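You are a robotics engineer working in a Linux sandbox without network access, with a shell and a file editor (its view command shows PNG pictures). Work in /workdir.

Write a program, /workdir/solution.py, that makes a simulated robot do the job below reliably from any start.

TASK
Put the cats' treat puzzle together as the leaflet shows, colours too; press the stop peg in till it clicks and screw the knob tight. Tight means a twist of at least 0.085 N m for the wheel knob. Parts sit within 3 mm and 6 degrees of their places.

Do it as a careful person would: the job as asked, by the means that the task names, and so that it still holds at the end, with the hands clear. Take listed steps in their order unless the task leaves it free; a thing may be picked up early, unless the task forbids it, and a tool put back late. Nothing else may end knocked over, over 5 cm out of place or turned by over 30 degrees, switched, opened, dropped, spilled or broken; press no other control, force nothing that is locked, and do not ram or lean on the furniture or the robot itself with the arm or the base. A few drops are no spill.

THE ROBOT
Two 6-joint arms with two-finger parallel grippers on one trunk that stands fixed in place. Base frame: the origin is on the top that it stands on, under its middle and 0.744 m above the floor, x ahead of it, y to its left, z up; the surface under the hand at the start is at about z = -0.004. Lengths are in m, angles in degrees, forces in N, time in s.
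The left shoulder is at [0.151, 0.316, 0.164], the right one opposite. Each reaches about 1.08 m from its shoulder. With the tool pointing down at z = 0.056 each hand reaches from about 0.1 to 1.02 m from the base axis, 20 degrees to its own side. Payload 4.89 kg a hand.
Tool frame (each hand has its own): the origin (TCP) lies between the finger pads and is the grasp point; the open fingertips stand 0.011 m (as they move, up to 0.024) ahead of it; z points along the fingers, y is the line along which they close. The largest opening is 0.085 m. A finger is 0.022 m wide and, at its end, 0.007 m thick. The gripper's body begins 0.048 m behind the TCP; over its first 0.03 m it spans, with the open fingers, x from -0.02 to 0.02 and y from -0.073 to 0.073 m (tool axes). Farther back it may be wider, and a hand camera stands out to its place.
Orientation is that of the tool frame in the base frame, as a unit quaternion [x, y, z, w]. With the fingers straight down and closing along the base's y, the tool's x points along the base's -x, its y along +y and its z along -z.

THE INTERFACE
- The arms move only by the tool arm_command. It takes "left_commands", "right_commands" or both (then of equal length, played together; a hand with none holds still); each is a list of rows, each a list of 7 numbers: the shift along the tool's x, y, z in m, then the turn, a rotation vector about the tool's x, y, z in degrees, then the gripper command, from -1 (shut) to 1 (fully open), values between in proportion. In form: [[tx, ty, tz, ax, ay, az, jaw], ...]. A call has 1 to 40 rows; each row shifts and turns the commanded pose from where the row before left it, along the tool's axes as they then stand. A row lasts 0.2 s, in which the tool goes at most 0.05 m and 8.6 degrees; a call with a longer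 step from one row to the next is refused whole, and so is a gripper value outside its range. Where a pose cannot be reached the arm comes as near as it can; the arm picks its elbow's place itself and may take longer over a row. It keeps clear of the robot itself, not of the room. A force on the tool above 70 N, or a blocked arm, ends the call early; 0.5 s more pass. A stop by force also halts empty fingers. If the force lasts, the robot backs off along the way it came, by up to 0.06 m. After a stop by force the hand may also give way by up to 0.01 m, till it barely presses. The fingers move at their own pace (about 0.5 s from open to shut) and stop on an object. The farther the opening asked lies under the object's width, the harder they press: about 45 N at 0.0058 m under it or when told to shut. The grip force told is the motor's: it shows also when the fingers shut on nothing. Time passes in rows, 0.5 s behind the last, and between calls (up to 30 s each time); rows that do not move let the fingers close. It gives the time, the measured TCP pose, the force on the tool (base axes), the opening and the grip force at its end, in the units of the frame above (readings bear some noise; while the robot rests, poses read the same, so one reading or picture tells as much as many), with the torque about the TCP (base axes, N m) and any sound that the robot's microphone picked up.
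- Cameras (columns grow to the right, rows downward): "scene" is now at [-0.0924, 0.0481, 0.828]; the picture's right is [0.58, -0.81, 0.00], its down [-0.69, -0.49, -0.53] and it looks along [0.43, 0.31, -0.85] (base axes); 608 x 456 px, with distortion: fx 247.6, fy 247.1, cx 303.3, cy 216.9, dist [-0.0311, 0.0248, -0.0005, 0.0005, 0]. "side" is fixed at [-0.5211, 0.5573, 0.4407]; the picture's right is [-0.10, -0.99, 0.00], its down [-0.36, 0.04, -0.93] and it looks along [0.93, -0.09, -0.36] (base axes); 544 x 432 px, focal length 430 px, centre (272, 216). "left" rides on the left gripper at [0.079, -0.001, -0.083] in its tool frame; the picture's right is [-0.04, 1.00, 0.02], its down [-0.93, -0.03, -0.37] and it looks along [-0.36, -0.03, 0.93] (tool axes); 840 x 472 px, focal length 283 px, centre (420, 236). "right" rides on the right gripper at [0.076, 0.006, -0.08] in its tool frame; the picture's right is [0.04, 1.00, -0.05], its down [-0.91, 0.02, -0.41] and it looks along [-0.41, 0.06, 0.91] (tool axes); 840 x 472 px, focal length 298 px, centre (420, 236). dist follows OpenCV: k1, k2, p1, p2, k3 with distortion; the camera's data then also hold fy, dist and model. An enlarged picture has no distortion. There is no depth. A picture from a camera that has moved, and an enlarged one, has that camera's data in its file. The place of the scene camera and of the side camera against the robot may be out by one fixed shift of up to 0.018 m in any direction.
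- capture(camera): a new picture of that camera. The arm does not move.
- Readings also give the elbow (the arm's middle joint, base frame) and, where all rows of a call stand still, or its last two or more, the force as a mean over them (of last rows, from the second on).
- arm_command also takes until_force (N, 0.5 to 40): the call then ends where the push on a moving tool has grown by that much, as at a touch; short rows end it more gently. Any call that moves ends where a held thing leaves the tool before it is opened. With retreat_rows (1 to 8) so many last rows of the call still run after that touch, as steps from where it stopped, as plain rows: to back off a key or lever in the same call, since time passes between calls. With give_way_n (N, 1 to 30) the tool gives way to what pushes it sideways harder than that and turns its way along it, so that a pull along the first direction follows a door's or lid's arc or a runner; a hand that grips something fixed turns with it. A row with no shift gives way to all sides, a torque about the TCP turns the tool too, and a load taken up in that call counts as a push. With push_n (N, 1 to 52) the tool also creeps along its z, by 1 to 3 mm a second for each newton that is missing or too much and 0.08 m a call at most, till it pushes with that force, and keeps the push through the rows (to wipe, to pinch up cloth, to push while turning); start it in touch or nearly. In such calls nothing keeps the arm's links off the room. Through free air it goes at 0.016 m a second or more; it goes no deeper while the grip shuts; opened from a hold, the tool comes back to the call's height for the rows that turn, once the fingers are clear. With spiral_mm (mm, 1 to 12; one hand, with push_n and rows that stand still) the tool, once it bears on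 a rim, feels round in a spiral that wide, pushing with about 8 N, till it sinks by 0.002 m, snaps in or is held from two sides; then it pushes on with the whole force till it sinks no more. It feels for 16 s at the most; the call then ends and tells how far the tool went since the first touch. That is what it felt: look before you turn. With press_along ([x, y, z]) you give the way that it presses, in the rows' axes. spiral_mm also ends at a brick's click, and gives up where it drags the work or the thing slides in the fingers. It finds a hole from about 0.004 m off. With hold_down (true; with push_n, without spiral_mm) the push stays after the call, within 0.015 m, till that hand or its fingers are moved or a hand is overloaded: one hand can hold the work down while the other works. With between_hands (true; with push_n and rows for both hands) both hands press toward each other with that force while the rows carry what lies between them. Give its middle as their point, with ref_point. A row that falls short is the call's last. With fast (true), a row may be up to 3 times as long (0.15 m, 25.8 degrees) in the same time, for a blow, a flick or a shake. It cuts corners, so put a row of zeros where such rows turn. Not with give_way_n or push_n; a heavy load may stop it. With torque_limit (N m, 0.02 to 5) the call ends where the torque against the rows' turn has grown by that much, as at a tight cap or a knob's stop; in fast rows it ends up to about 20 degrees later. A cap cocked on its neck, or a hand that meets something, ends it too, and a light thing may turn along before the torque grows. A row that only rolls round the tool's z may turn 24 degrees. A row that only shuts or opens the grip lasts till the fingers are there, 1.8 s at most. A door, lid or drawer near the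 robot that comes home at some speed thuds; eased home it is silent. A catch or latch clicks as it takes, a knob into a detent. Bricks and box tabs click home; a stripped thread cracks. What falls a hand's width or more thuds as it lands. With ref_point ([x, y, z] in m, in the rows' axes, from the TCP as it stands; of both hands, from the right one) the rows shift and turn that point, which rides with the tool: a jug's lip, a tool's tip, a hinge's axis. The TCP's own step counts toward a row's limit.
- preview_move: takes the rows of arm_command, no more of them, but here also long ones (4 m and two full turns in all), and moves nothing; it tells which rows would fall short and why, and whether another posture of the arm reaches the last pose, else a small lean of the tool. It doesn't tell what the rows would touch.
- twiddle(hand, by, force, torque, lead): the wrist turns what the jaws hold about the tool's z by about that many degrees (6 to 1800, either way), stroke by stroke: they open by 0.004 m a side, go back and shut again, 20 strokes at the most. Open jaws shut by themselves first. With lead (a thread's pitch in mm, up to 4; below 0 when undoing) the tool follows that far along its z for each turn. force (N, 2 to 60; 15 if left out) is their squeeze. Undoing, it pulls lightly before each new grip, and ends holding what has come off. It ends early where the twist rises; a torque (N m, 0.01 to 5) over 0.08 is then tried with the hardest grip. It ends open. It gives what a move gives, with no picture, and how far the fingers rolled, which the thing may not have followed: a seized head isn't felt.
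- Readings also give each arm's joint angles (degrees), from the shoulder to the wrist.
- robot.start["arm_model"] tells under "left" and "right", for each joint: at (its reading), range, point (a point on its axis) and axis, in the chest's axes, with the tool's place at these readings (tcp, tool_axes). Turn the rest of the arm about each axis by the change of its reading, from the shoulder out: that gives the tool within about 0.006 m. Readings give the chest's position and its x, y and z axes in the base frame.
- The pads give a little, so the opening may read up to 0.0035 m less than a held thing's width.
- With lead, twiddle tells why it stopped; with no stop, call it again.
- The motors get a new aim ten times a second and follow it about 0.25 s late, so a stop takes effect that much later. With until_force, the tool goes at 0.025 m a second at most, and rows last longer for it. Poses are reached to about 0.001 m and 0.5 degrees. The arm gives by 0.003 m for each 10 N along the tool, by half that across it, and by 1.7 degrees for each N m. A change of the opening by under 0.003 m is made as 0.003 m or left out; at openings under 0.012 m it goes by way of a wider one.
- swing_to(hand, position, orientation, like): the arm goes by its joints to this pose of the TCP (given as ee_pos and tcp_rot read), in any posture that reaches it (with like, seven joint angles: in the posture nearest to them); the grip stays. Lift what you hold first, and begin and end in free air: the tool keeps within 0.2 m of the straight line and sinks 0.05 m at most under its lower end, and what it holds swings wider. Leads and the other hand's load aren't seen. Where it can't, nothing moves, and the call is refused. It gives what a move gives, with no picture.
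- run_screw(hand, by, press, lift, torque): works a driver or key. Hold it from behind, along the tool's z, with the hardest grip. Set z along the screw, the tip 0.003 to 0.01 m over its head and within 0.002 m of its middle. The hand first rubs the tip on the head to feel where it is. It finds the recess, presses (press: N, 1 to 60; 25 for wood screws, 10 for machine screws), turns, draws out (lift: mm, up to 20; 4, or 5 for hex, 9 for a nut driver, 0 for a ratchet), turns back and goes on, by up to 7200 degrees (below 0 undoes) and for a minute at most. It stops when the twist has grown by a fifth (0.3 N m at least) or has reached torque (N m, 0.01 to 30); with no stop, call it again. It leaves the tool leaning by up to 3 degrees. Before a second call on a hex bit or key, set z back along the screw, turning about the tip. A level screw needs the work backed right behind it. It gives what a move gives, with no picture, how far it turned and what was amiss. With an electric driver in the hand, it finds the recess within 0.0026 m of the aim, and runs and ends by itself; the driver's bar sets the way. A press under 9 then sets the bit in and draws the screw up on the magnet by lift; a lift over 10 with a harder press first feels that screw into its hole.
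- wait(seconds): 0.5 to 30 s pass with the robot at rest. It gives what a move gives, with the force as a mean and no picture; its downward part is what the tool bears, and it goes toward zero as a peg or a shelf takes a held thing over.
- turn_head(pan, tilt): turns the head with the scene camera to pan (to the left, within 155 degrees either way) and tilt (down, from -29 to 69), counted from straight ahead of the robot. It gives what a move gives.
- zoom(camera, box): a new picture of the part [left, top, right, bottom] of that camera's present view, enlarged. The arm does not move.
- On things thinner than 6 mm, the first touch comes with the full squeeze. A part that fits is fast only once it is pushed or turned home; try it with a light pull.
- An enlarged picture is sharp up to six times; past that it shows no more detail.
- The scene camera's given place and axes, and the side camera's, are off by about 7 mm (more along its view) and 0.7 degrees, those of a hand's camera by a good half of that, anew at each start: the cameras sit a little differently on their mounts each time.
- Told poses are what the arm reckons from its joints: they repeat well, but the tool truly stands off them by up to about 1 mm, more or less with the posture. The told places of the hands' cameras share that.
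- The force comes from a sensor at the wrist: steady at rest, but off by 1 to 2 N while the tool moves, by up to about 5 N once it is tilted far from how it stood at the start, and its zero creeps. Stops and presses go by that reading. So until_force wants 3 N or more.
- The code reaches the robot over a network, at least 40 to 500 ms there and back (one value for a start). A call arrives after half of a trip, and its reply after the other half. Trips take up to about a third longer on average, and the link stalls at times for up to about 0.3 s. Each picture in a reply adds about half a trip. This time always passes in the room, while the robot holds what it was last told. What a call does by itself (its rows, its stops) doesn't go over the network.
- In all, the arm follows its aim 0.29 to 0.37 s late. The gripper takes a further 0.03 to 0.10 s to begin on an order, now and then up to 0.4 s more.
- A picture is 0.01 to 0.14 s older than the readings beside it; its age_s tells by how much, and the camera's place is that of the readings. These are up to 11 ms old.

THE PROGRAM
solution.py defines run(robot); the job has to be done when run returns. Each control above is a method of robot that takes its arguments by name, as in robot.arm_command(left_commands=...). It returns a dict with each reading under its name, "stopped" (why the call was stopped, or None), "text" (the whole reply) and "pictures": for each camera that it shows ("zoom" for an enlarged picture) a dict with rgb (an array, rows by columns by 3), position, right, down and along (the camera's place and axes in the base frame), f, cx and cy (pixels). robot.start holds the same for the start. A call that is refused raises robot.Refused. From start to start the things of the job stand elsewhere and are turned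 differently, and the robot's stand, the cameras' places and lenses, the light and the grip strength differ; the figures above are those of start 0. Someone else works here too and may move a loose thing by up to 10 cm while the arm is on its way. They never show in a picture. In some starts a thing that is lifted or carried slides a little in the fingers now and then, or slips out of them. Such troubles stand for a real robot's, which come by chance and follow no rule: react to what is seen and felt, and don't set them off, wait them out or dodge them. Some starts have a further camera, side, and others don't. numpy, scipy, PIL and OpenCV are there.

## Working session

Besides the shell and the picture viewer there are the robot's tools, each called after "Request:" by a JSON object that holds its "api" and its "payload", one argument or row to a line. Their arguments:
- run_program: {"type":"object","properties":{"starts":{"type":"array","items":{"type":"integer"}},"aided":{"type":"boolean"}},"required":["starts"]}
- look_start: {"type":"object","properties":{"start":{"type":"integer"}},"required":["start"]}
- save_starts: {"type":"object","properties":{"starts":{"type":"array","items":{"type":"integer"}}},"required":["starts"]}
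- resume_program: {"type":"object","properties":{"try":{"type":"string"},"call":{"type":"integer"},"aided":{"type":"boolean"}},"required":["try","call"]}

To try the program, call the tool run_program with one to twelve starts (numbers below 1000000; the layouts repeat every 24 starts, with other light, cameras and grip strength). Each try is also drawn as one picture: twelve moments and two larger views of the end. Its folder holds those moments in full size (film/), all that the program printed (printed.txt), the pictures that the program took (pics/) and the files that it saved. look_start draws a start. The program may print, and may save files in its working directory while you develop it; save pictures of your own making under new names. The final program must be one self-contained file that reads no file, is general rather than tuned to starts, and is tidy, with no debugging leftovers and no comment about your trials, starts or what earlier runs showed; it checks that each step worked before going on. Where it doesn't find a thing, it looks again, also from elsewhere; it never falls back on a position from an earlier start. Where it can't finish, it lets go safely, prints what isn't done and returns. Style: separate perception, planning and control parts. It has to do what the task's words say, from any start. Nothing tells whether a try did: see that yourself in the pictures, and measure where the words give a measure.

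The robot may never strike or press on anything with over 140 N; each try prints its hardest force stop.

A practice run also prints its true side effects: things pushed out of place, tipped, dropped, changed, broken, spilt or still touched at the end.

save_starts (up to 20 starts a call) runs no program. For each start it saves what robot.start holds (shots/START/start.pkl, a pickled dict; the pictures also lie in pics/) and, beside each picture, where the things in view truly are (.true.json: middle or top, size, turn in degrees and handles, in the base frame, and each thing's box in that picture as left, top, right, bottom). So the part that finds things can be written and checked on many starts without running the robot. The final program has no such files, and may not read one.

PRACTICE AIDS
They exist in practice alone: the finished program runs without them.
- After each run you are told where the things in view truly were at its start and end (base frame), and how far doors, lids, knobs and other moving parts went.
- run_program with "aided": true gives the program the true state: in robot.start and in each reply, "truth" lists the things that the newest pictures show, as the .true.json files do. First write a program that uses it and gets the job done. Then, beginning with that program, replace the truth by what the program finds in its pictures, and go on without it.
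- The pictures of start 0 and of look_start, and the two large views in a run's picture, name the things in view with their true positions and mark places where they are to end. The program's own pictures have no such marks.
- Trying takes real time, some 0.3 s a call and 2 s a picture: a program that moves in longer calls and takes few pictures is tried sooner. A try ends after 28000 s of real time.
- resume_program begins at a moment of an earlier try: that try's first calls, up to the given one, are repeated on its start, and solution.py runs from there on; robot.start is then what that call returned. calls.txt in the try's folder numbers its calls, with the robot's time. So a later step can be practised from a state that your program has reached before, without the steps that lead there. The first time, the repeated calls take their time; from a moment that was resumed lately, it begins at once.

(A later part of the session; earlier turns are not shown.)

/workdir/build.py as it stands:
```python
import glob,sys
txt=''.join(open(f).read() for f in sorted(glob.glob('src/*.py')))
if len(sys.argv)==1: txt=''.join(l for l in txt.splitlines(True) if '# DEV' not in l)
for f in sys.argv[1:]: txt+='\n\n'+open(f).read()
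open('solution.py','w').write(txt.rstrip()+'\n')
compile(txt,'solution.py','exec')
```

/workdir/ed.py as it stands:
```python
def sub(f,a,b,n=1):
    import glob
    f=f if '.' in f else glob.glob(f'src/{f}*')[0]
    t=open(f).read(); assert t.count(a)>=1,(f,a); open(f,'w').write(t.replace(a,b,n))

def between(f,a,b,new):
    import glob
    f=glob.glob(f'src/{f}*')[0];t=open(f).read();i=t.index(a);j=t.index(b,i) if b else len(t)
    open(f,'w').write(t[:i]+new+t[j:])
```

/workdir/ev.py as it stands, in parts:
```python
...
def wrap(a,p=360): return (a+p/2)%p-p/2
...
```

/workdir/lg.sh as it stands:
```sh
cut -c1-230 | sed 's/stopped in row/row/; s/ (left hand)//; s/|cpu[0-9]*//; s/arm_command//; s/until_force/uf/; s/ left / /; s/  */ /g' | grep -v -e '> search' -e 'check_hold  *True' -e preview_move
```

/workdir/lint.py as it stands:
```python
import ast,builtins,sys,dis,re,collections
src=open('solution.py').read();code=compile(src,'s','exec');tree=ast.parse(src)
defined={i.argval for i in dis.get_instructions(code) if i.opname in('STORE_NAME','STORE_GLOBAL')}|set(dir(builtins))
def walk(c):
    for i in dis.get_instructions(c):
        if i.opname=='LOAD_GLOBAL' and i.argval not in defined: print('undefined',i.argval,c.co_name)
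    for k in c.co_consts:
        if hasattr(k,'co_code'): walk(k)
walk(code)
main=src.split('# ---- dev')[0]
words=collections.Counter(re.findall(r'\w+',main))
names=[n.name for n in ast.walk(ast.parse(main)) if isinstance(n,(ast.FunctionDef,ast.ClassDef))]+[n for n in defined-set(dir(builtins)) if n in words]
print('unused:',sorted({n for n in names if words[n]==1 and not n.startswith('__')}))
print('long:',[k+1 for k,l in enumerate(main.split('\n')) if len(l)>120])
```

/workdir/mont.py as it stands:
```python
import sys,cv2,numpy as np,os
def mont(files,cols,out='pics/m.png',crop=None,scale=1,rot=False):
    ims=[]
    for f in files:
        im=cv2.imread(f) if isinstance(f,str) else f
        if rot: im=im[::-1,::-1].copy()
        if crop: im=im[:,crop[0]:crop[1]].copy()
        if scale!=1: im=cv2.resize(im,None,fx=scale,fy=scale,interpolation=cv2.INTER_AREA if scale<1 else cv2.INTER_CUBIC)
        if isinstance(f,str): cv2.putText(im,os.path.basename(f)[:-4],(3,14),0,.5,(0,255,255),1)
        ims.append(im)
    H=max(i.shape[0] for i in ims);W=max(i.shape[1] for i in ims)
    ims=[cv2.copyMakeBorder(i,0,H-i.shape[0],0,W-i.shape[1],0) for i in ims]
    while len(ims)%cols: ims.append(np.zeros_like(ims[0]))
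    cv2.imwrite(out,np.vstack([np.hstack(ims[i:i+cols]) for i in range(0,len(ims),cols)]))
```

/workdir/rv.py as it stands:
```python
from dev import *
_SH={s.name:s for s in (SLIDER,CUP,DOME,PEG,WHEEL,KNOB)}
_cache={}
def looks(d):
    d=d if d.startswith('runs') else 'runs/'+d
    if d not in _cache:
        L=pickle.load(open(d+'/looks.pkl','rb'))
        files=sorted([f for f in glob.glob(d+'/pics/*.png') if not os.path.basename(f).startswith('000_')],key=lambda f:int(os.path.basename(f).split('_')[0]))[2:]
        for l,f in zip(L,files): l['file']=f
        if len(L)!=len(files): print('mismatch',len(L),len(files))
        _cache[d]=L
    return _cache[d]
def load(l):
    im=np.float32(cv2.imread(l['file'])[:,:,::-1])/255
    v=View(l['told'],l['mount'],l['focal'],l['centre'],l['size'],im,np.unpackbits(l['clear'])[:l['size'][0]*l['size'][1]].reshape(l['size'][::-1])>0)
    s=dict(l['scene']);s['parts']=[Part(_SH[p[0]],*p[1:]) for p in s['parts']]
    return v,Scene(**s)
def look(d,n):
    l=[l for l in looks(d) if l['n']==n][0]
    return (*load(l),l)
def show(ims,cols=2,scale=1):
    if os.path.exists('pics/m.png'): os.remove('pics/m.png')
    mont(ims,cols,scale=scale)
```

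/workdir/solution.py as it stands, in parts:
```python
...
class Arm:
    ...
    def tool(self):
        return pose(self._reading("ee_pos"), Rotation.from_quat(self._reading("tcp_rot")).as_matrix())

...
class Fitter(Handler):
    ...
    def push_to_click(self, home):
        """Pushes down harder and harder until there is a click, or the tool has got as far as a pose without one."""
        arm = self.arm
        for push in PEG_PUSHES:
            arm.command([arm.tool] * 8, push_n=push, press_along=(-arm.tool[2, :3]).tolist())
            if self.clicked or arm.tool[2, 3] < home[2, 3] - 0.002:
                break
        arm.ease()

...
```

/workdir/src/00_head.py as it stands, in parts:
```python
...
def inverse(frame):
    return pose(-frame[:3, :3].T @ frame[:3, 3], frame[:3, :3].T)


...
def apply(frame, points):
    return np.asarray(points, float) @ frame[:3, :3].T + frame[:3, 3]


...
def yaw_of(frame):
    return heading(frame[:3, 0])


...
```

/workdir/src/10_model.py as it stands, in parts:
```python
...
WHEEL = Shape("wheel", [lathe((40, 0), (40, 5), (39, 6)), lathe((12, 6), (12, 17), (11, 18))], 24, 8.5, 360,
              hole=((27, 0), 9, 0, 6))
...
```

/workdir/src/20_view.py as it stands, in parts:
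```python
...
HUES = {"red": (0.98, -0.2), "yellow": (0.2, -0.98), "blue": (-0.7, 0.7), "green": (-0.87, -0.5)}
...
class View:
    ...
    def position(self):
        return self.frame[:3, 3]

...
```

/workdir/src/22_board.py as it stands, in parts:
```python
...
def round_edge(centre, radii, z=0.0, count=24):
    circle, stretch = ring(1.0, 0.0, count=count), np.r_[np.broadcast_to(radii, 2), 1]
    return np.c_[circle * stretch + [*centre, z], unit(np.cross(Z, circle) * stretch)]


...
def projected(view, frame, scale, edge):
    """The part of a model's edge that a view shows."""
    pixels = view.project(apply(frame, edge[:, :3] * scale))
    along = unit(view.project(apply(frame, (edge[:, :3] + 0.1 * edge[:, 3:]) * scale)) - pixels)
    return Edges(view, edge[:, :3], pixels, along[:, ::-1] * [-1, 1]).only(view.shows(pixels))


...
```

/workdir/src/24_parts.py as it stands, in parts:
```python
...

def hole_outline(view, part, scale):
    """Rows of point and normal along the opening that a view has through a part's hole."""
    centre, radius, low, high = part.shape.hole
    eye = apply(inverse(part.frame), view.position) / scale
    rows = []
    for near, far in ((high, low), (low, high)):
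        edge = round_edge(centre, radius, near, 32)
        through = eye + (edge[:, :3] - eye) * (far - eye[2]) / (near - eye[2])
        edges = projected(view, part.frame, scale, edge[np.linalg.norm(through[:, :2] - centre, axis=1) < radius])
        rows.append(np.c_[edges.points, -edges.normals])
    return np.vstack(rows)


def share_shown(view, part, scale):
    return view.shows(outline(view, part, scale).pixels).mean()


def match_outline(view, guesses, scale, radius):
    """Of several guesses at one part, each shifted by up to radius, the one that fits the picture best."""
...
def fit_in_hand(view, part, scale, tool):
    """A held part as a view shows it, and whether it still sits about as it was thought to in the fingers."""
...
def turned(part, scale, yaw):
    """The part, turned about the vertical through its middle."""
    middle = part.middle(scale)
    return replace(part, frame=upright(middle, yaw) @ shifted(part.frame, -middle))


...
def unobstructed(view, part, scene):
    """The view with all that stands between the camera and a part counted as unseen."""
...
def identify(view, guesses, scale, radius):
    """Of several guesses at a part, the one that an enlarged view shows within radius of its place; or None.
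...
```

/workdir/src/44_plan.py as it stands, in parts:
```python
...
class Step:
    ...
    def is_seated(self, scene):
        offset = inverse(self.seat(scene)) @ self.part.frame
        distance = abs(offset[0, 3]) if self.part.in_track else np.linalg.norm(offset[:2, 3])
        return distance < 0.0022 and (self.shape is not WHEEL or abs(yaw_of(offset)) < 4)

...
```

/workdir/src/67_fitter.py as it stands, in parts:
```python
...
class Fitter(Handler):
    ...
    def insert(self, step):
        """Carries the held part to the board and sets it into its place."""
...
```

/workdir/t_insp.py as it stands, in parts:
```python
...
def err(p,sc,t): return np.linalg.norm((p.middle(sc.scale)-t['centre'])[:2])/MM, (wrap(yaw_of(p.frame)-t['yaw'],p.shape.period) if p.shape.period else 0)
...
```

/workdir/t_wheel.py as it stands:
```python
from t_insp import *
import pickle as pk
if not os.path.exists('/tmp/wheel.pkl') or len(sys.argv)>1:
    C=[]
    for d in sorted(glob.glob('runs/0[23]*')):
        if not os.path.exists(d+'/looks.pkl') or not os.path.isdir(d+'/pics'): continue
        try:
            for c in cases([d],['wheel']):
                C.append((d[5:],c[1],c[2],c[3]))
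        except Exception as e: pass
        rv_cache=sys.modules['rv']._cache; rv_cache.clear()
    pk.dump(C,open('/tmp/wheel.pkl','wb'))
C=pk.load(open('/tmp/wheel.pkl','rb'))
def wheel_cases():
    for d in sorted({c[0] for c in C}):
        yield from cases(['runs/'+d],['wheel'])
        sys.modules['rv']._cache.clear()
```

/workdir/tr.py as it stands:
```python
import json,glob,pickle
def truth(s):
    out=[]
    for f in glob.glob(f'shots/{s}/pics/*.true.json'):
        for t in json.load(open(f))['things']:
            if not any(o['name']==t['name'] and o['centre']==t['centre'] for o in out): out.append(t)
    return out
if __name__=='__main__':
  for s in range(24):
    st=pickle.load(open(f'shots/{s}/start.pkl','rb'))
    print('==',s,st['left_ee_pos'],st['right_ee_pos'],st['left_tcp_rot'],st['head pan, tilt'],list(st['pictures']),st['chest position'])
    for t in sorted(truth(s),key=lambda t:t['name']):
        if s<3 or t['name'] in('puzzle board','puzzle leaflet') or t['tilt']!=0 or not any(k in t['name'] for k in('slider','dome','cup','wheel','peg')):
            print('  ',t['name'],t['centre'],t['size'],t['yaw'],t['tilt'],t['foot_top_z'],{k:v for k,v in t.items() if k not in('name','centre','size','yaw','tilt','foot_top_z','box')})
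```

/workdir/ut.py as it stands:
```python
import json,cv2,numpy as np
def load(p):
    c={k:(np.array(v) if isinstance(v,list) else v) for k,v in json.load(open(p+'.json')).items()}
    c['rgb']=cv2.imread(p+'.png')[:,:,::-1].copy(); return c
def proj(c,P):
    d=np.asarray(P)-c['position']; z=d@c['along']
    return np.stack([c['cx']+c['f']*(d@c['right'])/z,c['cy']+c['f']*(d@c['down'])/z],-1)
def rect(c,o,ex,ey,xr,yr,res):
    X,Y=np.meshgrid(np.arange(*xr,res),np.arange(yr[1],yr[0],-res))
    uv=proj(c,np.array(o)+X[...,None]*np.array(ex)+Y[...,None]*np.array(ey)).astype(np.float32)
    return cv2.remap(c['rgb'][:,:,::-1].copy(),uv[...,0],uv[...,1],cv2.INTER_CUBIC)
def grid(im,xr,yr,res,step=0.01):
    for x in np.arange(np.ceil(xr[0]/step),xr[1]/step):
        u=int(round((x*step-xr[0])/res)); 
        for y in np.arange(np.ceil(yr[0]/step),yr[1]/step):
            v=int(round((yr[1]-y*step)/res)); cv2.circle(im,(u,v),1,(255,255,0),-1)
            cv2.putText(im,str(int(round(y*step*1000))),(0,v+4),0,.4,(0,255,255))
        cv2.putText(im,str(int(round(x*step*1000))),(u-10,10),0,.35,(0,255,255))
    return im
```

View /workdir/pics/m.png

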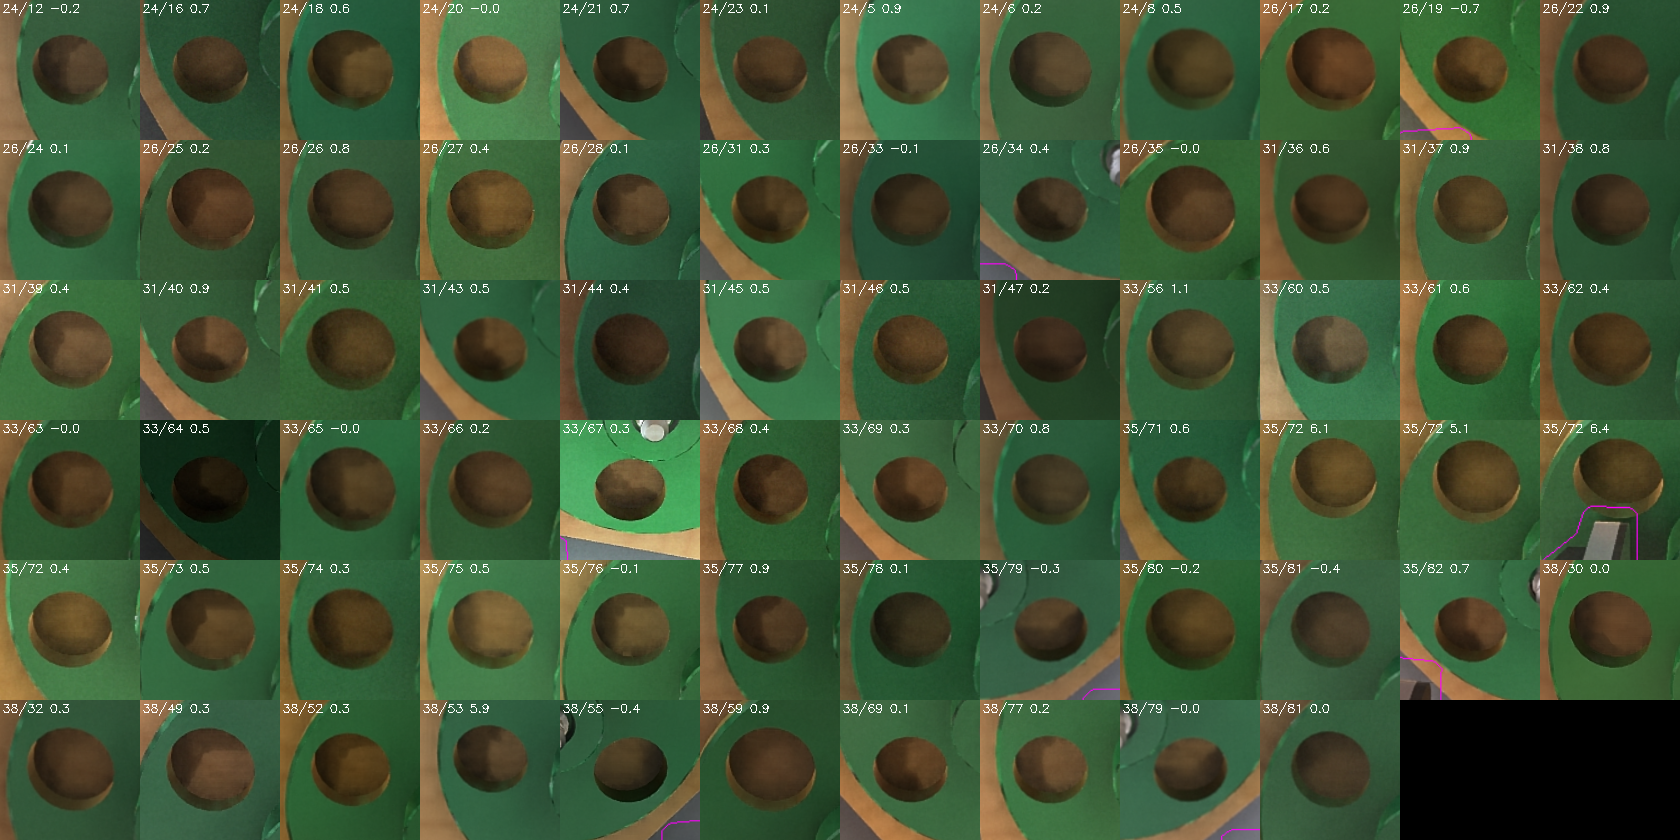

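```bash
cd /workdir && cat > /tmp/tw.py <<'E'
import sys; sys.path.insert(0,'/workdir'); V=sys.argv.pop()
from t_wheel import *
import dev
ho=dev.hole_outline
def both(view, part, scale):
    centre, radius, low, high = part.shape.hole
    eye = apply(inverse(part.frame), view.position) / scale
    top,bot=round_edge(centre, radius, high, 32),round_edge(centre, radius, low, 32)
    through = eye + (bot[:, :3] - eye) * (high - eye[2]) / (low - eye[2])
    edges = projected(view, part.frame, scale, np.vstack([top,bot[np.linalg.norm(through[:, :2] - centre, axis=1) < radius]]))
    return np.c_[edges.points, -edges.normals]
def rim(view, part, scale):
    centre, radius, low, high = part.shape.hole
    edges = projected(view, part.frame, scale, round_edge(centre, radius, high, 32))
    return np.c_[edges.points, -edges.normals]
R={}
for d,n,by,rad,v,sc,p,t in wheel_cases():
    onb=p.position[2]>sc.table+0.01
    for name in V.split(','):
        dev.hole_outline={'cur':ho,'both':both,'rim':rim}[name]
        for dy in ((-5,0,5) if onb else (1.3,)):
            dev.identify(v,[turned(p,sc.scale,dy)],sc.scale,rad);q=dev.identify.last
            R.setdefault((name,onb),[]).append((err(q,sc,t)[1],q.score,d,n))
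for k,r in R.items():
    e=np.array([x[0] for x in r]);s=np.array([x[1] for x in r])
    print(k,len(e),'mean %.2f sd %.2f max %.1f; score min %.2f mean %.2f'%(e.mean(),e.std(),np.abs(e).max(),s.min(),s.mean()),[(x[2][1:].replace('_start','/'),x[3],round(x[0],1)) for x in r if abs(x[0])>1.8][:14])
E
export OMP_NUM_THREADS=1; (timeout 560 python3 /tmp/tw.py cur,rim &  timeout 560 python3 /tmp/tw.py both; wait)
```

```text
('both', np.False_) 141 mean 0.14 sd 0.35 max 1.7; score min 0.01 mean 0.93 []
('both', np.True_) 210 mean 0.21 sd 0.56 max 6.5; score min 0.64 mean 0.90 [('35/72', 434, np.float64(6.5))]
('cur', np.False_) 141 mean 0.31 sd 0.63 max 5.0; score min 0.01 mean 0.95 [('35/72', 460, np.float64(4.3)), ('38/69', 409, np.float64(5.0))]
('rim', np.False_) 141 mean 0.30 sd 0.44 max 3.4; score min 0.01 mean 0.94 [('38/55', 550, np.float64(3.4))]
('cur', np.True_) 210 mean 0.57 sd 1.21 max 6.6; score min 0.72 mean 0.88 [('33/63', 448, np.float64(5.1)), ('35/72', 427, np.float64(6.2)), ('35/72', 427, np.float64(6.1)), ('35/72', 427, np.float64(6.1)), ('35/72', 431, np.float64(5.1)), ('35/72', 434, np.float64(6.4)), ('35/72', 434, np.float64(6.6)), ('35/77', 450, np.float64(6.6)), ('38/53', 439, np.float64(5.9))]
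('rim', np.True_) 210 mean 0.26 sd 0.46 max 4.6; score min 0.70 mean 0.93 [('35/72', 434, np.float64(4.6))]
```

```bash
cd /workdir && python3 - <<'E'
from ed import *
between('24','def hole_outline(','def share_shown(','''def hole_outline(view, part, scale):
    """Rows of point and normal along the opening that a view has through a part's hole.

    In a coloured part all of the rim counts, since the wall may be too dark to show the colour.
    """
    centre, radius, low, high = part.shape.hole
    eye = apply(inverse(part.frame), view.position) / scale
    rows = []
    for near, far, whole in ((high, low, part.colour in HUES), (low, high, False)):
        edge = round_edge(centre, radius, near, 32)
        through = eye + (edge[:, :3] - eye) * (far - eye[2]) / (near - eye[2])
        seen = whole | (np.linalg.norm(through[:, :2] - centre, axis=1) < radius)
        edges = projected(view, part.frame, scale, edge[seen])
        rows.append(np.c_[edges.points, -edges.normals])
    return np.vstack(rows)


''')
sub('44','abs(yaw_of(offset)) < 4)','abs(yaw_of(offset)) < 3)')
E
cat > /tmp/th.py <<'E'
import sys; sys.path.insert(0,'/workdir')
from rv import *
import rv
out=[]
for d in sorted(glob.glob('runs/03[1358]_*')):
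    for l in looks(d):
        if 'check_hold' not in l['by']: continue
        T=[t for t in l['truth'] or [] if t['name']=='treat wheel']
        if not T or np.linalg.norm(np.array(T[0]['centre'])-l['tool'][:3,3])>0.04: continue
        v,sc=load(l);p=[p for p in sc.parts if p.shape is WHEEL][0]
        if p.fitted: continue
        q,firm=fit_in_hand(unobstructed(v,p,sc),p,sc.scale,l['tool'])
        out.append((wrap(yaw_of(q.frame)-T[0]['yaw']),q.score,firm,d[5:],l['n']))
    rv._cache.clear()
e=np.array([o[0] for o in out]);s=np.array([o[1] for o in out])
print(len(e),e.mean(),e.std(),abs(e).max(),s.min(),s.mean(),[o for o in out if not o[2] or abs(o[0])>1.5])
E
timeout 560 python3 /tmp/th.py; cat src/65*.py src/63*.py
```

```text
96 0.12820644952523322 0.4603286351352568 2.3088858456799812 0.8461538461538461 0.943905299395345 [(np.float64(1.881471948616877), np.float64(0.9508196721311475), True, '033_start69', 408), (np.float64(2.3088858456799812), np.float64(0.9016393442622951), True, '033_start69', 412), (np.float64(0.3237497586682423), np.float64(0.9523809523809523), np.False_, '035_start72', 442)]
STOCK = {(shape, colour): 3 if shape is CUP else 1 for colour, shapes in SHAPES.items() for shape in shapes}


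class Observer:
    """Takes the cameras round and keeps the scene up to date."""

    def __init__(self, rig):
        self.rig, self.scene = rig, rig.scene
        self.cells = self.lookouts = self.sights = None
        self.freshness = 1.0    # of each lookout; it falls with each search that fails
        self.misses = []        # where a part was taken to be but was not

    def get_bearings(self):
        """Finds the board, the leaflet and the table, starting from high over all of them."""
        rig, scene, views = self.rig, self.scene, []
        for arm in (rig.right, rig.left):
            rig.travel(arm, shifted(arm.tool, Z * max(0.01, 0.42 - arm.tool[2, 3])))
            if arm is rig.right:
                rig.park(arm)
        for azimuth, reach in ((5, 0.36), (-30, 0.4), (30, 0.3), (-10, 0.5)):
            views.append([self.look_from(rig.left, rig.space(rig.left).tucked(azimuth, 0.46, reach, roll))
                          for roll in (-110, 0, 110)])
            board = find_board(views[-1], scene.table, np.array([0.93, 1.0, 1.07]) * MM)
            leaflet = board and find_leaflet(views[-1], np.r_[board[0][:2, 3], scene.table])
            if leaflet:
                (scene.board, scene.scale), (scene.leaflet, scene.leaflet_width) = board, leaflet
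                scene.edges = find_table_edges(views[-1], scene)
                if self.calibrate(rig.left, views[-1:]):
                    break
        else:
            raise Setback("the board and the leaflet were not found")
        leaflet = find_leaflet(views[-1], np.r_[scene.board[:2, 3], scene.table]) or leaflet
        scene.leaflet, scene.leaflet_width = leaflet
        scene.edges = find_table_edges(views[-1], scene)

    def look_from(self, arm, tool, at=None):
        arm.asked_opening = WIDE_OPEN
        self.rig.travel(arm, tool)
        return self.rig.cameras[arm].look(at)

    def calibrate(self, arm, earlier=()):
        """Finds how a hand's camera sits; the first time, the board's size and height as well."""
        scene, camera = self.scene, self.rig.cameras[arm]
        groups = [[self.look_from(arm, tool) for tool in group]
                  for group in calibration_poses(self.rig.space(arm), scene)]
        groups = [[self.past_parts(view) for view in group] for group in groups + list(earlier)]
        board, scale, agreement = calibrate(groups, scene.board, scene.scale, keep_scale=not earlier)
        camera.calibrated = min(agreement) > 0.4
        if camera.calibrated and earlier:
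            scene.board, scene.scale, scene.table = board, scale, board[2, 3] - BOARD_SIZE[2] * scale
        elif not camera.calibrated:
            camera.mount[:] = np.eye(4)
        return camera.calibrated

    def read_leaflet(self):
        """The colours of the sliders and the domes, as two readings from different places agree on."""
        frame, scale = leaflet_plan(self.scene)
        corners, readings = apply(frame, BOARD_SLAB * [1.4, 1.6, 0] * scale), []
        for tool in reading_poses(self.rig.space(self.rig.left), self.scene):
            with suppress(Setback):
                reading = read_colours(self.look_from(self.rig.left, tool, corners), self.scene)
                if reading in readings:
                    return reading
                readings += [reading] if reading else []
        if len(readings) != 1:
            raise Setback("the leaflet could not be read")
        return readings[0]

    def past_parts(self, view):
        return view.hiding([solid for part in self.scene.parts for solid in part.solids(self.scene.scale)], 3)

    def track_board(self, arm, held=None):
        """Measures the loose board anew, from higher up if need be; tells whether it is about where it was."""
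        scene, start = self.scene, arm.tool
        while (board := follow_board(self.rig.cameras[arm].look(), scene)) is None:
            if arm.tool[2, 3] > scene.table + 0.3:
                raise Setback("the board is not to be seen")
            self.rig.travel(arm, shifted(arm.tool, Z * 0.1), held)
        motion, stayed = board @ inverse(scene.board), np.less(gap(board, scene.board), (0.005, 3)).all()
        for part in scene.parts:
            part.frame = motion @ part.frame if part.fitted else part.frame
        scene.board = board
        if stayed and gap(arm.tool, start)[0] > 0.005:
            self.rig.travel(arm, start, held)
        return stayed

    def close_up(self, arm, part, radius):
        scale = self.scene.scale
        reach = max(part.shape.radius, part.shape.height / 2) * scale + radius + 0.006
        return unobstructed(self.rig.cameras[arm].look(part.middle(scale) + BALL * reach), part, self.scene)

    def could_see(self, arm, part):
        """Whether most of a part would show from where a hand is."""
        view = unobstructed(self.rig.cameras[arm].foresee(arm.tool, arm.opening), part, self.scene)
        return share_shown(view, part, self.scene.scale) > 0.55

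    def inspect(self, arm, part, radius=0.012):
        """Measures a part anew about where it was; tells whether it is there."""
        scale, view, guesses = self.scene.scale, self.close_up(arm, part, radius), [part]
        if part.toppled and radius > 0.005:
            level = np.vstack(part.solids(scale))[:, 2].min()
            guesses += guesses_at(view, scale, view.project(part.middle(scale)), level, part.shape, part.colour)
        found = identify(view, guesses, scale, radius)
        if found:
            yaw = yaw_of(found.frame @ inverse(part.frame))
            part.frame = turned(found, scale, (wrap(yaw, found.period) if found.period else 0.0) - yaw).frame
            part.score = 1.0
        return found is not None

    def missing(self):
        counts = Counter((part.shape, part.colour) for part in self.scene.parts)
        return [kind for kind, count in STOCK.items() if counts[kind] < count]

    def forget(self, part):
        self.scene.parts.remove(part)
        self.misses.append(part.position)

    def believes(self, part):
        """Whether a newly seen part is one that is missing; where one was sought in vain, it takes more to tell."""
        misses = sum(np.linalg.norm(part.position - place) < 0.012 for place in self.misses)
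        return ((part.shape, part.colour) in self.missing() and part.score > min(0.6 + 0.08 * misses, 0.85)
                and all(np.linalg.norm(part.position - known.position) > 0.015 for known in self.scene.parts))

    def admit(self, seen):
        for part in sorted(seen, key=lambda part: -part.score - 0.2 * part.fitted):
            if self.believes(part):
                self.scene.parts.append(part)

    def examine(self, arm, guesses):
        """The part that a close look shows at a spot, or None; one that is partly hidden scores less."""
        view = self.past_parts(self.close_up(arm, guesses[0], 0.02))
        part = identify(view, guesses, self.scene.scale, 0.012)
        return part and replace(part, score=part.score * min(1.0, 0.3 + share_shown(view, part, self.scene.scale)))

    def scan(self, arm, astray, expected):
        """Adds to the scene the missing parts that the camera plainly shows from where it is; gives all that it saw."""
        scene, view, seen = self.scene, self.rig.cameras[arm].look(), []
        for colour in dict.fromkeys(colour for _, colour in self.missing()):
            shapes = [shape for shape in SHAPES[colour] if (shape, colour) in self.missing()]
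            spots = spot_parts(view, scene, colour, shapes, astray, [p for p in expected if p.colour == colour])
            seen += filter(None, (self.examine(arm, guesses) for guesses in spots[:4]))
            self.admit([part for part in seen if part.sure])
        return seen

    def _chart(self):
        """Works out how well each lookout shows each cell of the table."""
        rig, scene, ticks = self.rig, self.scene, np.arange(-0.9, 0.9, 0.025)
        cells = np.array([(x, y, 0.015) for x in ticks for y in ticks]) + [*scene.board[:2, 3], scene.table]
        self.cells, self.lookouts, sights = cells[scene.from_edge(cells) > 0], lookouts(rig.space(rig.left)), []
        for tool in self.lookouts:
            view = rig.cameras[rig.left].foresee(tool, WIDE_OPEN).hiding([leaflet_solid(scene)])
            shown = view.shows(view.project(self.cells[:, None] + ring(0.02, 0, count=4))).all(1)
            offset = view.position - self.cells
            sights.append(shown * np.clip(3 * unit(offset)[:, 2] - 1.5, 0, 1))
        self.sights = np.array(sights)

    def search(self, about, spread, enough, looks, astray=False, expected=()):
        """Looks from one lookout after the other, the likeliest first, until enough() holds.

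        Parts that are not seen plainly count only if nothing better turns up.
        """
        if self.sights is None:
            self._chart()
        arm, scene, untried = self.rig.left, self.scene, np.ones(len(self.lookouts))
        chance = 1 / (1 + (np.linalg.norm((self.cells - about)[:, :2], axis=1) / spread) ** 4)
        seen, scene.parts = scene.parts, [part for part in scene.parts if part.sure]
        for _ in range(looks):
            if enough():
                self.freshness = 1.0
                break
            best = (self.sights @ chance * untried * self.freshness).argmax()
            untried[best], arm.asked_opening = 0, WIDE_OPEN
            with suppress(Setback):
                self.rig.park(self.rig.right)
                self.rig.travel(arm, self.lookouts[best])
                seen += self.scan(arm, astray, expected)
                chance *= 1 - 0.85 * self.sights[best]
        else:
            self.freshness *= 0.5 + 0.5 * untried
        self.admit(seen)


class Rig:
    """Both arms and their cameras in the scene; takes the hands from place to place."""

    def __init__(self, robot):
        self.link, self.scene = Link(robot), Scene()
        self.left, self.right = Arm(self.link, "left"), Arm(self.link, "right")
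        self.cameras = {arm: HandCamera(arm, self.other(arm)) for arm in (self.left, self.right)}

    def other(self, arm):
        return self.right if arm is self.left else self.left

    def parking(self, arm):
        space = Space(self.scene, arm.body, self.other(arm).body)
        return space.tucked(45, 0.55) if arm is self.right else space.tucked(5, 0.46)

    def space(self, arm, without=None):
        """The room that an arm has to work in once the other one is parked."""
        other = self.other(arm)
        return Space(self.scene, arm.body, other.body, other.body.kinematics.solve(self.parking(other)), without)

    def way_to(self, arm, goal, then=(), held=None):
        """A free way to goal from which the arm can also go on through further poses, or None."""
        other, scale = self.other(arm), self.scene.scale
        load = held and load_spheres(inverse(arm.tool) @ held.frame, held.shape, scale)
        space = Space(self.scene, arm.body, other.body, other.angles, held)
        ways = space.routes(arm.tool, goal, max(arm.opening, arm.asked_opening), load)
        return next((way for way in itertools.islice(ways, 2 if then else 6) if arm.can_follow(way, then)), None)

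    def travel(self, arm, goal, held=None):
        way = self.way_to(arm, goal, held=held)
        if way is None:
            raise Setback(f"the {arm.name} arm finds no free way")
        start = arm.tool
        arm.follow(way)
        if held:
            held.frame = arm.tool @ inverse(start) @ held.frame

    def park(self, arm):
        if gap(arm.tool, self.parking(arm))[0] > 0.01:
            self.travel(arm, self.parking(arm))
```

```bash
cd /workdir && awk '/> insert black stop peg/,/check_seat black stop/' runs/038_start59/log.txt | sh lg.sh | grep -v 'in hand'; echo; awk '/> complete black stop peg/,/> insert black stop/' runs/038_start55/log.txt | sh lg.sh | cut -c1-150 | head -60; echo; awk '/> complete yellow slider/,/> insert yellow slider/' runs/038_start32/log.txt | sh lg.sh | cut -c1-150
```

```text
[198|282s] > insert black stop peg
[201|287s] track_board black stop peg True err [0.11 0.09] 0.1 z -0.2
[205|290s] track_board black stop peg True err [0.03 0.09] 0.1 z -0.2
[208|294s] {'uf': 4} [0.333, 0.402, 0.0678] F [-0.4, -0.8, 1.1] open 0.02 ['row 10: FORCE']
[209|296s] {'uf': 8} [0.3327, 0.4018, 0.0673] F [-0.4, -0.7, 2.0] open 0.02 ['row 6: FORCE']
[210|298s] {'uf': 12} [0.3327, 0.4022, 0.0669] F [-0.5, -1.4, 2.7] open 0.02 ['row 7: FORCE']
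[212|302s] lower short 1.0
[213|304s] {'push_n': 20} [0.3336, 0.4023, 0.0616] F [-1.9, -1.0, 19.7] open 0.02 []
[214|306s] {'push_n': 35} [0.3339, 0.4029, 0.0503] F [-1.2, -0.8, 23.9] open 0.0208 []
[217|311s] > press_home black stop peg
[217|311s] > touch_top black stop peg
[219|314s] approach black stop peg tilt 0
[220|314s] track_board True err [0.2 0.07] 0.1 z -0.2
[226|323s] {'uf': 3.0} [0.3306, 0.3992, 0.0709] F [-0.3, 0.1, 0.8] open 0.0 ['row 10: FORCE']
[227|325s] {'push_n': 20} [0.3308, 0.3993, 0.0706] F [-1.9, -3.0, 20.5] open 0.0 []
[228|328s] {'push_n': 35} [0.3312, 0.3995, 0.0696] F [-7.7, -3.4, 35.8] open 0.0 []
[229|330s] {'push_n': 45} [0.3314, 0.3995, 0.0648] F [-8.8, -2.9, 44.8] open 0.0 ['heard: snap']
[232|335s] {'uf': 3.0} [0.3303, 0.3991, 0.0653] F [-0.2, -0.4, 0.2] open 0.0 ['row 5: FORCE']
[234|336s] track_board True err [0.11 0.18] 0.1 z -0.2
[235|336s] inspect black stop peg True err [-0.53 0.18 -0.66] yaw 0.0 tilt 0/0.0 sc 0.95
[235|336s] check_seat black stop peg off [ 0.04 0.17 -0.08] -0.0

[205|375s] > complete black stop peg
[205|375s] > take black stop peg
[208|386s] approach black stop peg tilt 60
[209|386s] inspect black stop peg True err [-0.55 0.52 -0.59] yaw 0.0 tilt 0/0.0 sc 1.00
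[213|392s] inspect black stop peg False err [ 4.45 -85.48 -0.59] yaw 0.0 tilt 180/0.0 sc 0.00
[213|392s] !! SETBACK the black stop peg is not where it was
[219|404s] identify True black stop peg [-0.1 0.06 0.03] err [-0.99 0.54 -0.52] yaw 0.0 tilt 180/179.5 sc 0.78
[220|404s] identify False black stop peg [0.13 0.21 0.03] err [225.62 129.21 19.65] yaw 0.0 tilt 180/90.1 sc 0.29
[221|404s] identify False black stop peg [0.11 0.18 0.01] err [203.36 123.07 -5.27] yaw 0.0 tilt 180/89.9 sc 0.43
[222|404s] identify False black stop peg [0.19 0.26 0.02] err [285.09 192.22 24.51] yaw 0.0 tilt 180/0.0 sc 0.38
[222|404s] scan [-0.27 0.12 0.28] missing ['black stop peg']
[226|413s] identify False black stop peg [-0.1 0.06 0.03] err [-0.73 -4.91 -0.39] yaw 0.0 tilt 180/178.9 sc 0.52
[227|413s] identify False black stop peg [0.25 0.13 0.03] err [332.61 74.56 19.72] yaw 0.0 tilt 180/89.1 sc 0.39
[228|413s] identify False black stop peg [-0.04 -0.08 0.01] err [ 43.25 -154.64 -5.26] yaw 0.0 tilt 180/91.0 sc 0.57
[228|413s] scan [-0.03 0.18 0.28] missing ['black stop peg']
[232|425s] identify False black stop peg [0.24 0.09 0.03] err [340.87 30.37 -0.45] yaw 0.0 tilt 180/179.9 sc 0.14
[233|425s] identify False black stop peg [0.28 0.14 0.01] err [387.4 83.04 -5.25] yaw 0.0 tilt 180/90.0 sc 0.02
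[233|425s] scan [ 0.2 -0.1 0.18] missing ['black stop peg']
[238|441s] identify False black stop peg [-0.12 -0.29 0.03] err [ -21.4 -349.95 -0.47] yaw 0.0 tilt 180/178.0 sc 0.57
[239|441s] identify True black stop peg [-0.1 0.06 0.03] err [-0.8 0.83 -0.52] yaw 0.0 tilt 180/179.9 sc 0.79
[240|441s] identify False black stop peg [-0.03 -0.09 -0. ] err [ 74.61 -149.71 -0.46] yaw 0.0 tilt 180/0.0 sc 0.60
[240|441s] scan [-0.27 0.12 0.28] missing ['black stop peg']
[244|449s] identify True black stop peg [-0.1 0.06 0.03] err [-1.21 -0.53 -0.54] yaw 0.0 tilt 180/179.3 sc 0.80
[245|449s] identify False black stop peg [-0.12 -0.29 0.03] err [ -23.97 -351.56 -0.46] yaw 0.0 tilt 180/177.6 sc 0.54
[246|449s] identify False black stop peg [-0.19 -0.25 0.03] err [ -88.12 -317.7 -0.53] yaw 0.0 tilt 180/178.2 sc 0.58
[247|449s] identify False black stop peg [0.33 0.41 0.01] err [427.85 356.98 -5.25] yaw 0.0 tilt 180/90.3 sc 0.33
[247|449s] scan [0.05 0.16 0.28] missing []
[247|449s] > take black stop peg
[249|464s] approach black stop peg tilt 45
[250|464s] inspect black stop peg True err [-0.51 0.74 -0.64] yaw 0.0 tilt 180/179.2 sc 0.77
[253|469s] inspect black stop peg True err [-0.24 0.72 -0.91] yaw 0.0 tilt 180/179.0 sc 1.00
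[256|474s] > set_aside 
[259|484s] in hand: expected err [-0.52 0.44 -0.61] yaw 0.0 tilt 89/90.0 sc 1.00 | fit err [-0.3 0.45 -0.91] yaw 0.0 tilt 89/89.9 sc 1.00 True
[263|487s] in hand: expected err [-0.21 0.95 -1.14] yaw 0.0 tilt 89/90.0 sc 1.00 | fit err [ 0.02 0.68 -0.82] yaw 0.0 tilt 89/90.0 sc 1.00 True
[267|492s] in hand: expected err [-0.38 -0.02 -1.12] yaw 0.0 tilt 89/90.0 sc 1.00 | fit err [-0.25 -0.13 -1.01] yaw 0.0 tilt 89/90.1 sc 1.00 True
[271|497s] in hand: expected err [-0.41 0.36 -0.34] yaw 0.0 tilt 88/89.8 sc 1.00 | fit err [-0.59 0.55 -0.77] yaw 0.0 tilt 88/89.8 sc 1.00 True
[275|501s] in hand: expected err [-0.64 -0.15 -1.15] yaw 0.0 tilt 89/90.1 sc 1.00 | fit err [-0.64 -0.11 -0.77] yaw 0.0 tilt 89/90.1 sc 0.94 True
[279|505s] in hand: expected err [-0.44 -0.09 -0.17] yaw 0.0 tilt 89/90.1 sc 1.00 | fit err [-0.3 -0.11 -0.28] yaw 0.0 tilt 89/90.1 sc 0.89 True
[284|515s] {'uf': 3.0} [-0.0775, 0.2237, 0.0227] F [1.7, 2.9, 0.3] open 0.0188 ['row 15: FORCE']
[287|519s] inspect black stop peg True err [-12.8 4.98 5.71] yaw 0.0 tilt 92/88.8 sc 0.61
[287|519s] > take black stop peg
[289|527s] approach black stop peg tilt 45
[290|527s] inspect black stop peg False err [-2.63 1.87 5.26] yaw 0.0 tilt 92/88.4 sc 0.58
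[290|527s] !! SETBACK the black stop peg is not where it was
[294|534s] identify True black stop peg [-0.08 0.22 0.01] err [-0.59 0.31 -0.53] yaw 0.0 tilt 92/91.3 sc 1.00
[295|534s] identify False black stop peg [-0.12 -0.29 0.03] err [ -53.44 -508.04 4.56] yaw 0.0 tilt 92/178.7 sc 0.54
[296|534s] identify False black stop peg [0.23 0.14 0.05] err [296.86 -74.25 29.55] yaw 0.0 tilt 92/179.1 sc 0.35
[297|534s] identify False black stop peg [-0.1 -0.11 -0. ] err [ -32.63 -329.86 4.53] yaw 0.0 tilt 92/0.0 sc 0.53
[297|534s] scan [-0.03 0.18 0.28] missing []
[297|534s] > take black stop peg
[299|546s] approach black stop peg tilt 15
[300|546s] inspect black stop peg True err [-0.29 0.87 -1.17] yaw 0.0 tilt 92/91.0 sc 0.99
[303|551s] inspect black stop peg True err [-0.67 0.7 -1.27] yaw 0.0 tilt 92/91.2 sc 0.97
[306|556s] > set_aside 
[309|559s] in hand: expected err [-0.58 0.35 -1.17] yaw 0.0 tilt 92/91.2 sc 1.00 | fit err [-0.45 0.33 -0.97] yaw 0.0 tilt 92/91.2 sc 0.98 True
[314|571s] {'uf': 3.0} [-0.0572, 0.1849, 0.0271] F [-0.3, 2.7, 4.0] open 0.0188 ['row 23: FORCE']
[317|574s] inspect black stop peg True err [-0.59 0.51 -1.4 ] yaw 0.0 tilt 92/91.5 sc 0.96
[317|574s] > take black stop peg
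[319|582s] approach black stop peg tilt 45
[320|582s] inspect black stop peg True err [-0.71 -0.09 -1.85] yaw 0.0 tilt 92/90.7 sc 0.93

[104|146s] > complete yellow slider
[104|146s] > take yellow slider
[107|153s] approach yellow slider tilt 30
[108|153s] inspect yellow slider True err [ 0.72 0.22 -0.3 ] yaw 0.9 tilt 0/0.0 sc 0.98
[111|156s] inspect yellow slider False err [69.72 64.22 -0.3 ] yaw -0.1 tilt 0/0.0 sc 0.00
[115|161s] !! SETBACK the yellow slider is not between the fingers
[120|169s] scan [0.05 0.16 0.28] missing []
[120|169s] > take yellow slider
[123|175s] approach yellow slider tilt 15
[124|175s] inspect yellow slider True err [ 0.74 -0.99 0.19] yaw 0.1 tilt 0/0.0 sc 1.00
[128|179s] inspect yellow slider True err [ 1.05 -1.12 0. ] yaw 0.1 tilt 0/0.0 sc 0.89
[133|185s] > insert yellow slider
```

```bash
cd /workdir && python3 - <<'E'
from ed import *
sub('67','''        """Pushes down harder and harder until there is a click, or the tool has got as far as a pose without one."""''','''        """Pushes down harder and harder until there is a click, or the tool has slid nearly to home without one."""''')
sub('67','''arm.tool[2, 3] < home[2, 3] - 0.002:''','''arm.tool[2, 3] < home[2, 3] + 0.0005:''')
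E
python3 build.py && python3 lint.py; grep -n -i -E 'truth|DEV|debug|pickle|open\(|trial|earlier run|start [0-9]' solution.py; wc -l solution.py; md5sum solution.py; cp solution.py /tmp/final_a.py
```

```text
unused: ['run']
long: []
2454 solution.py
c31604cbd9da700a6d59f1113995aa98  solution.py
```

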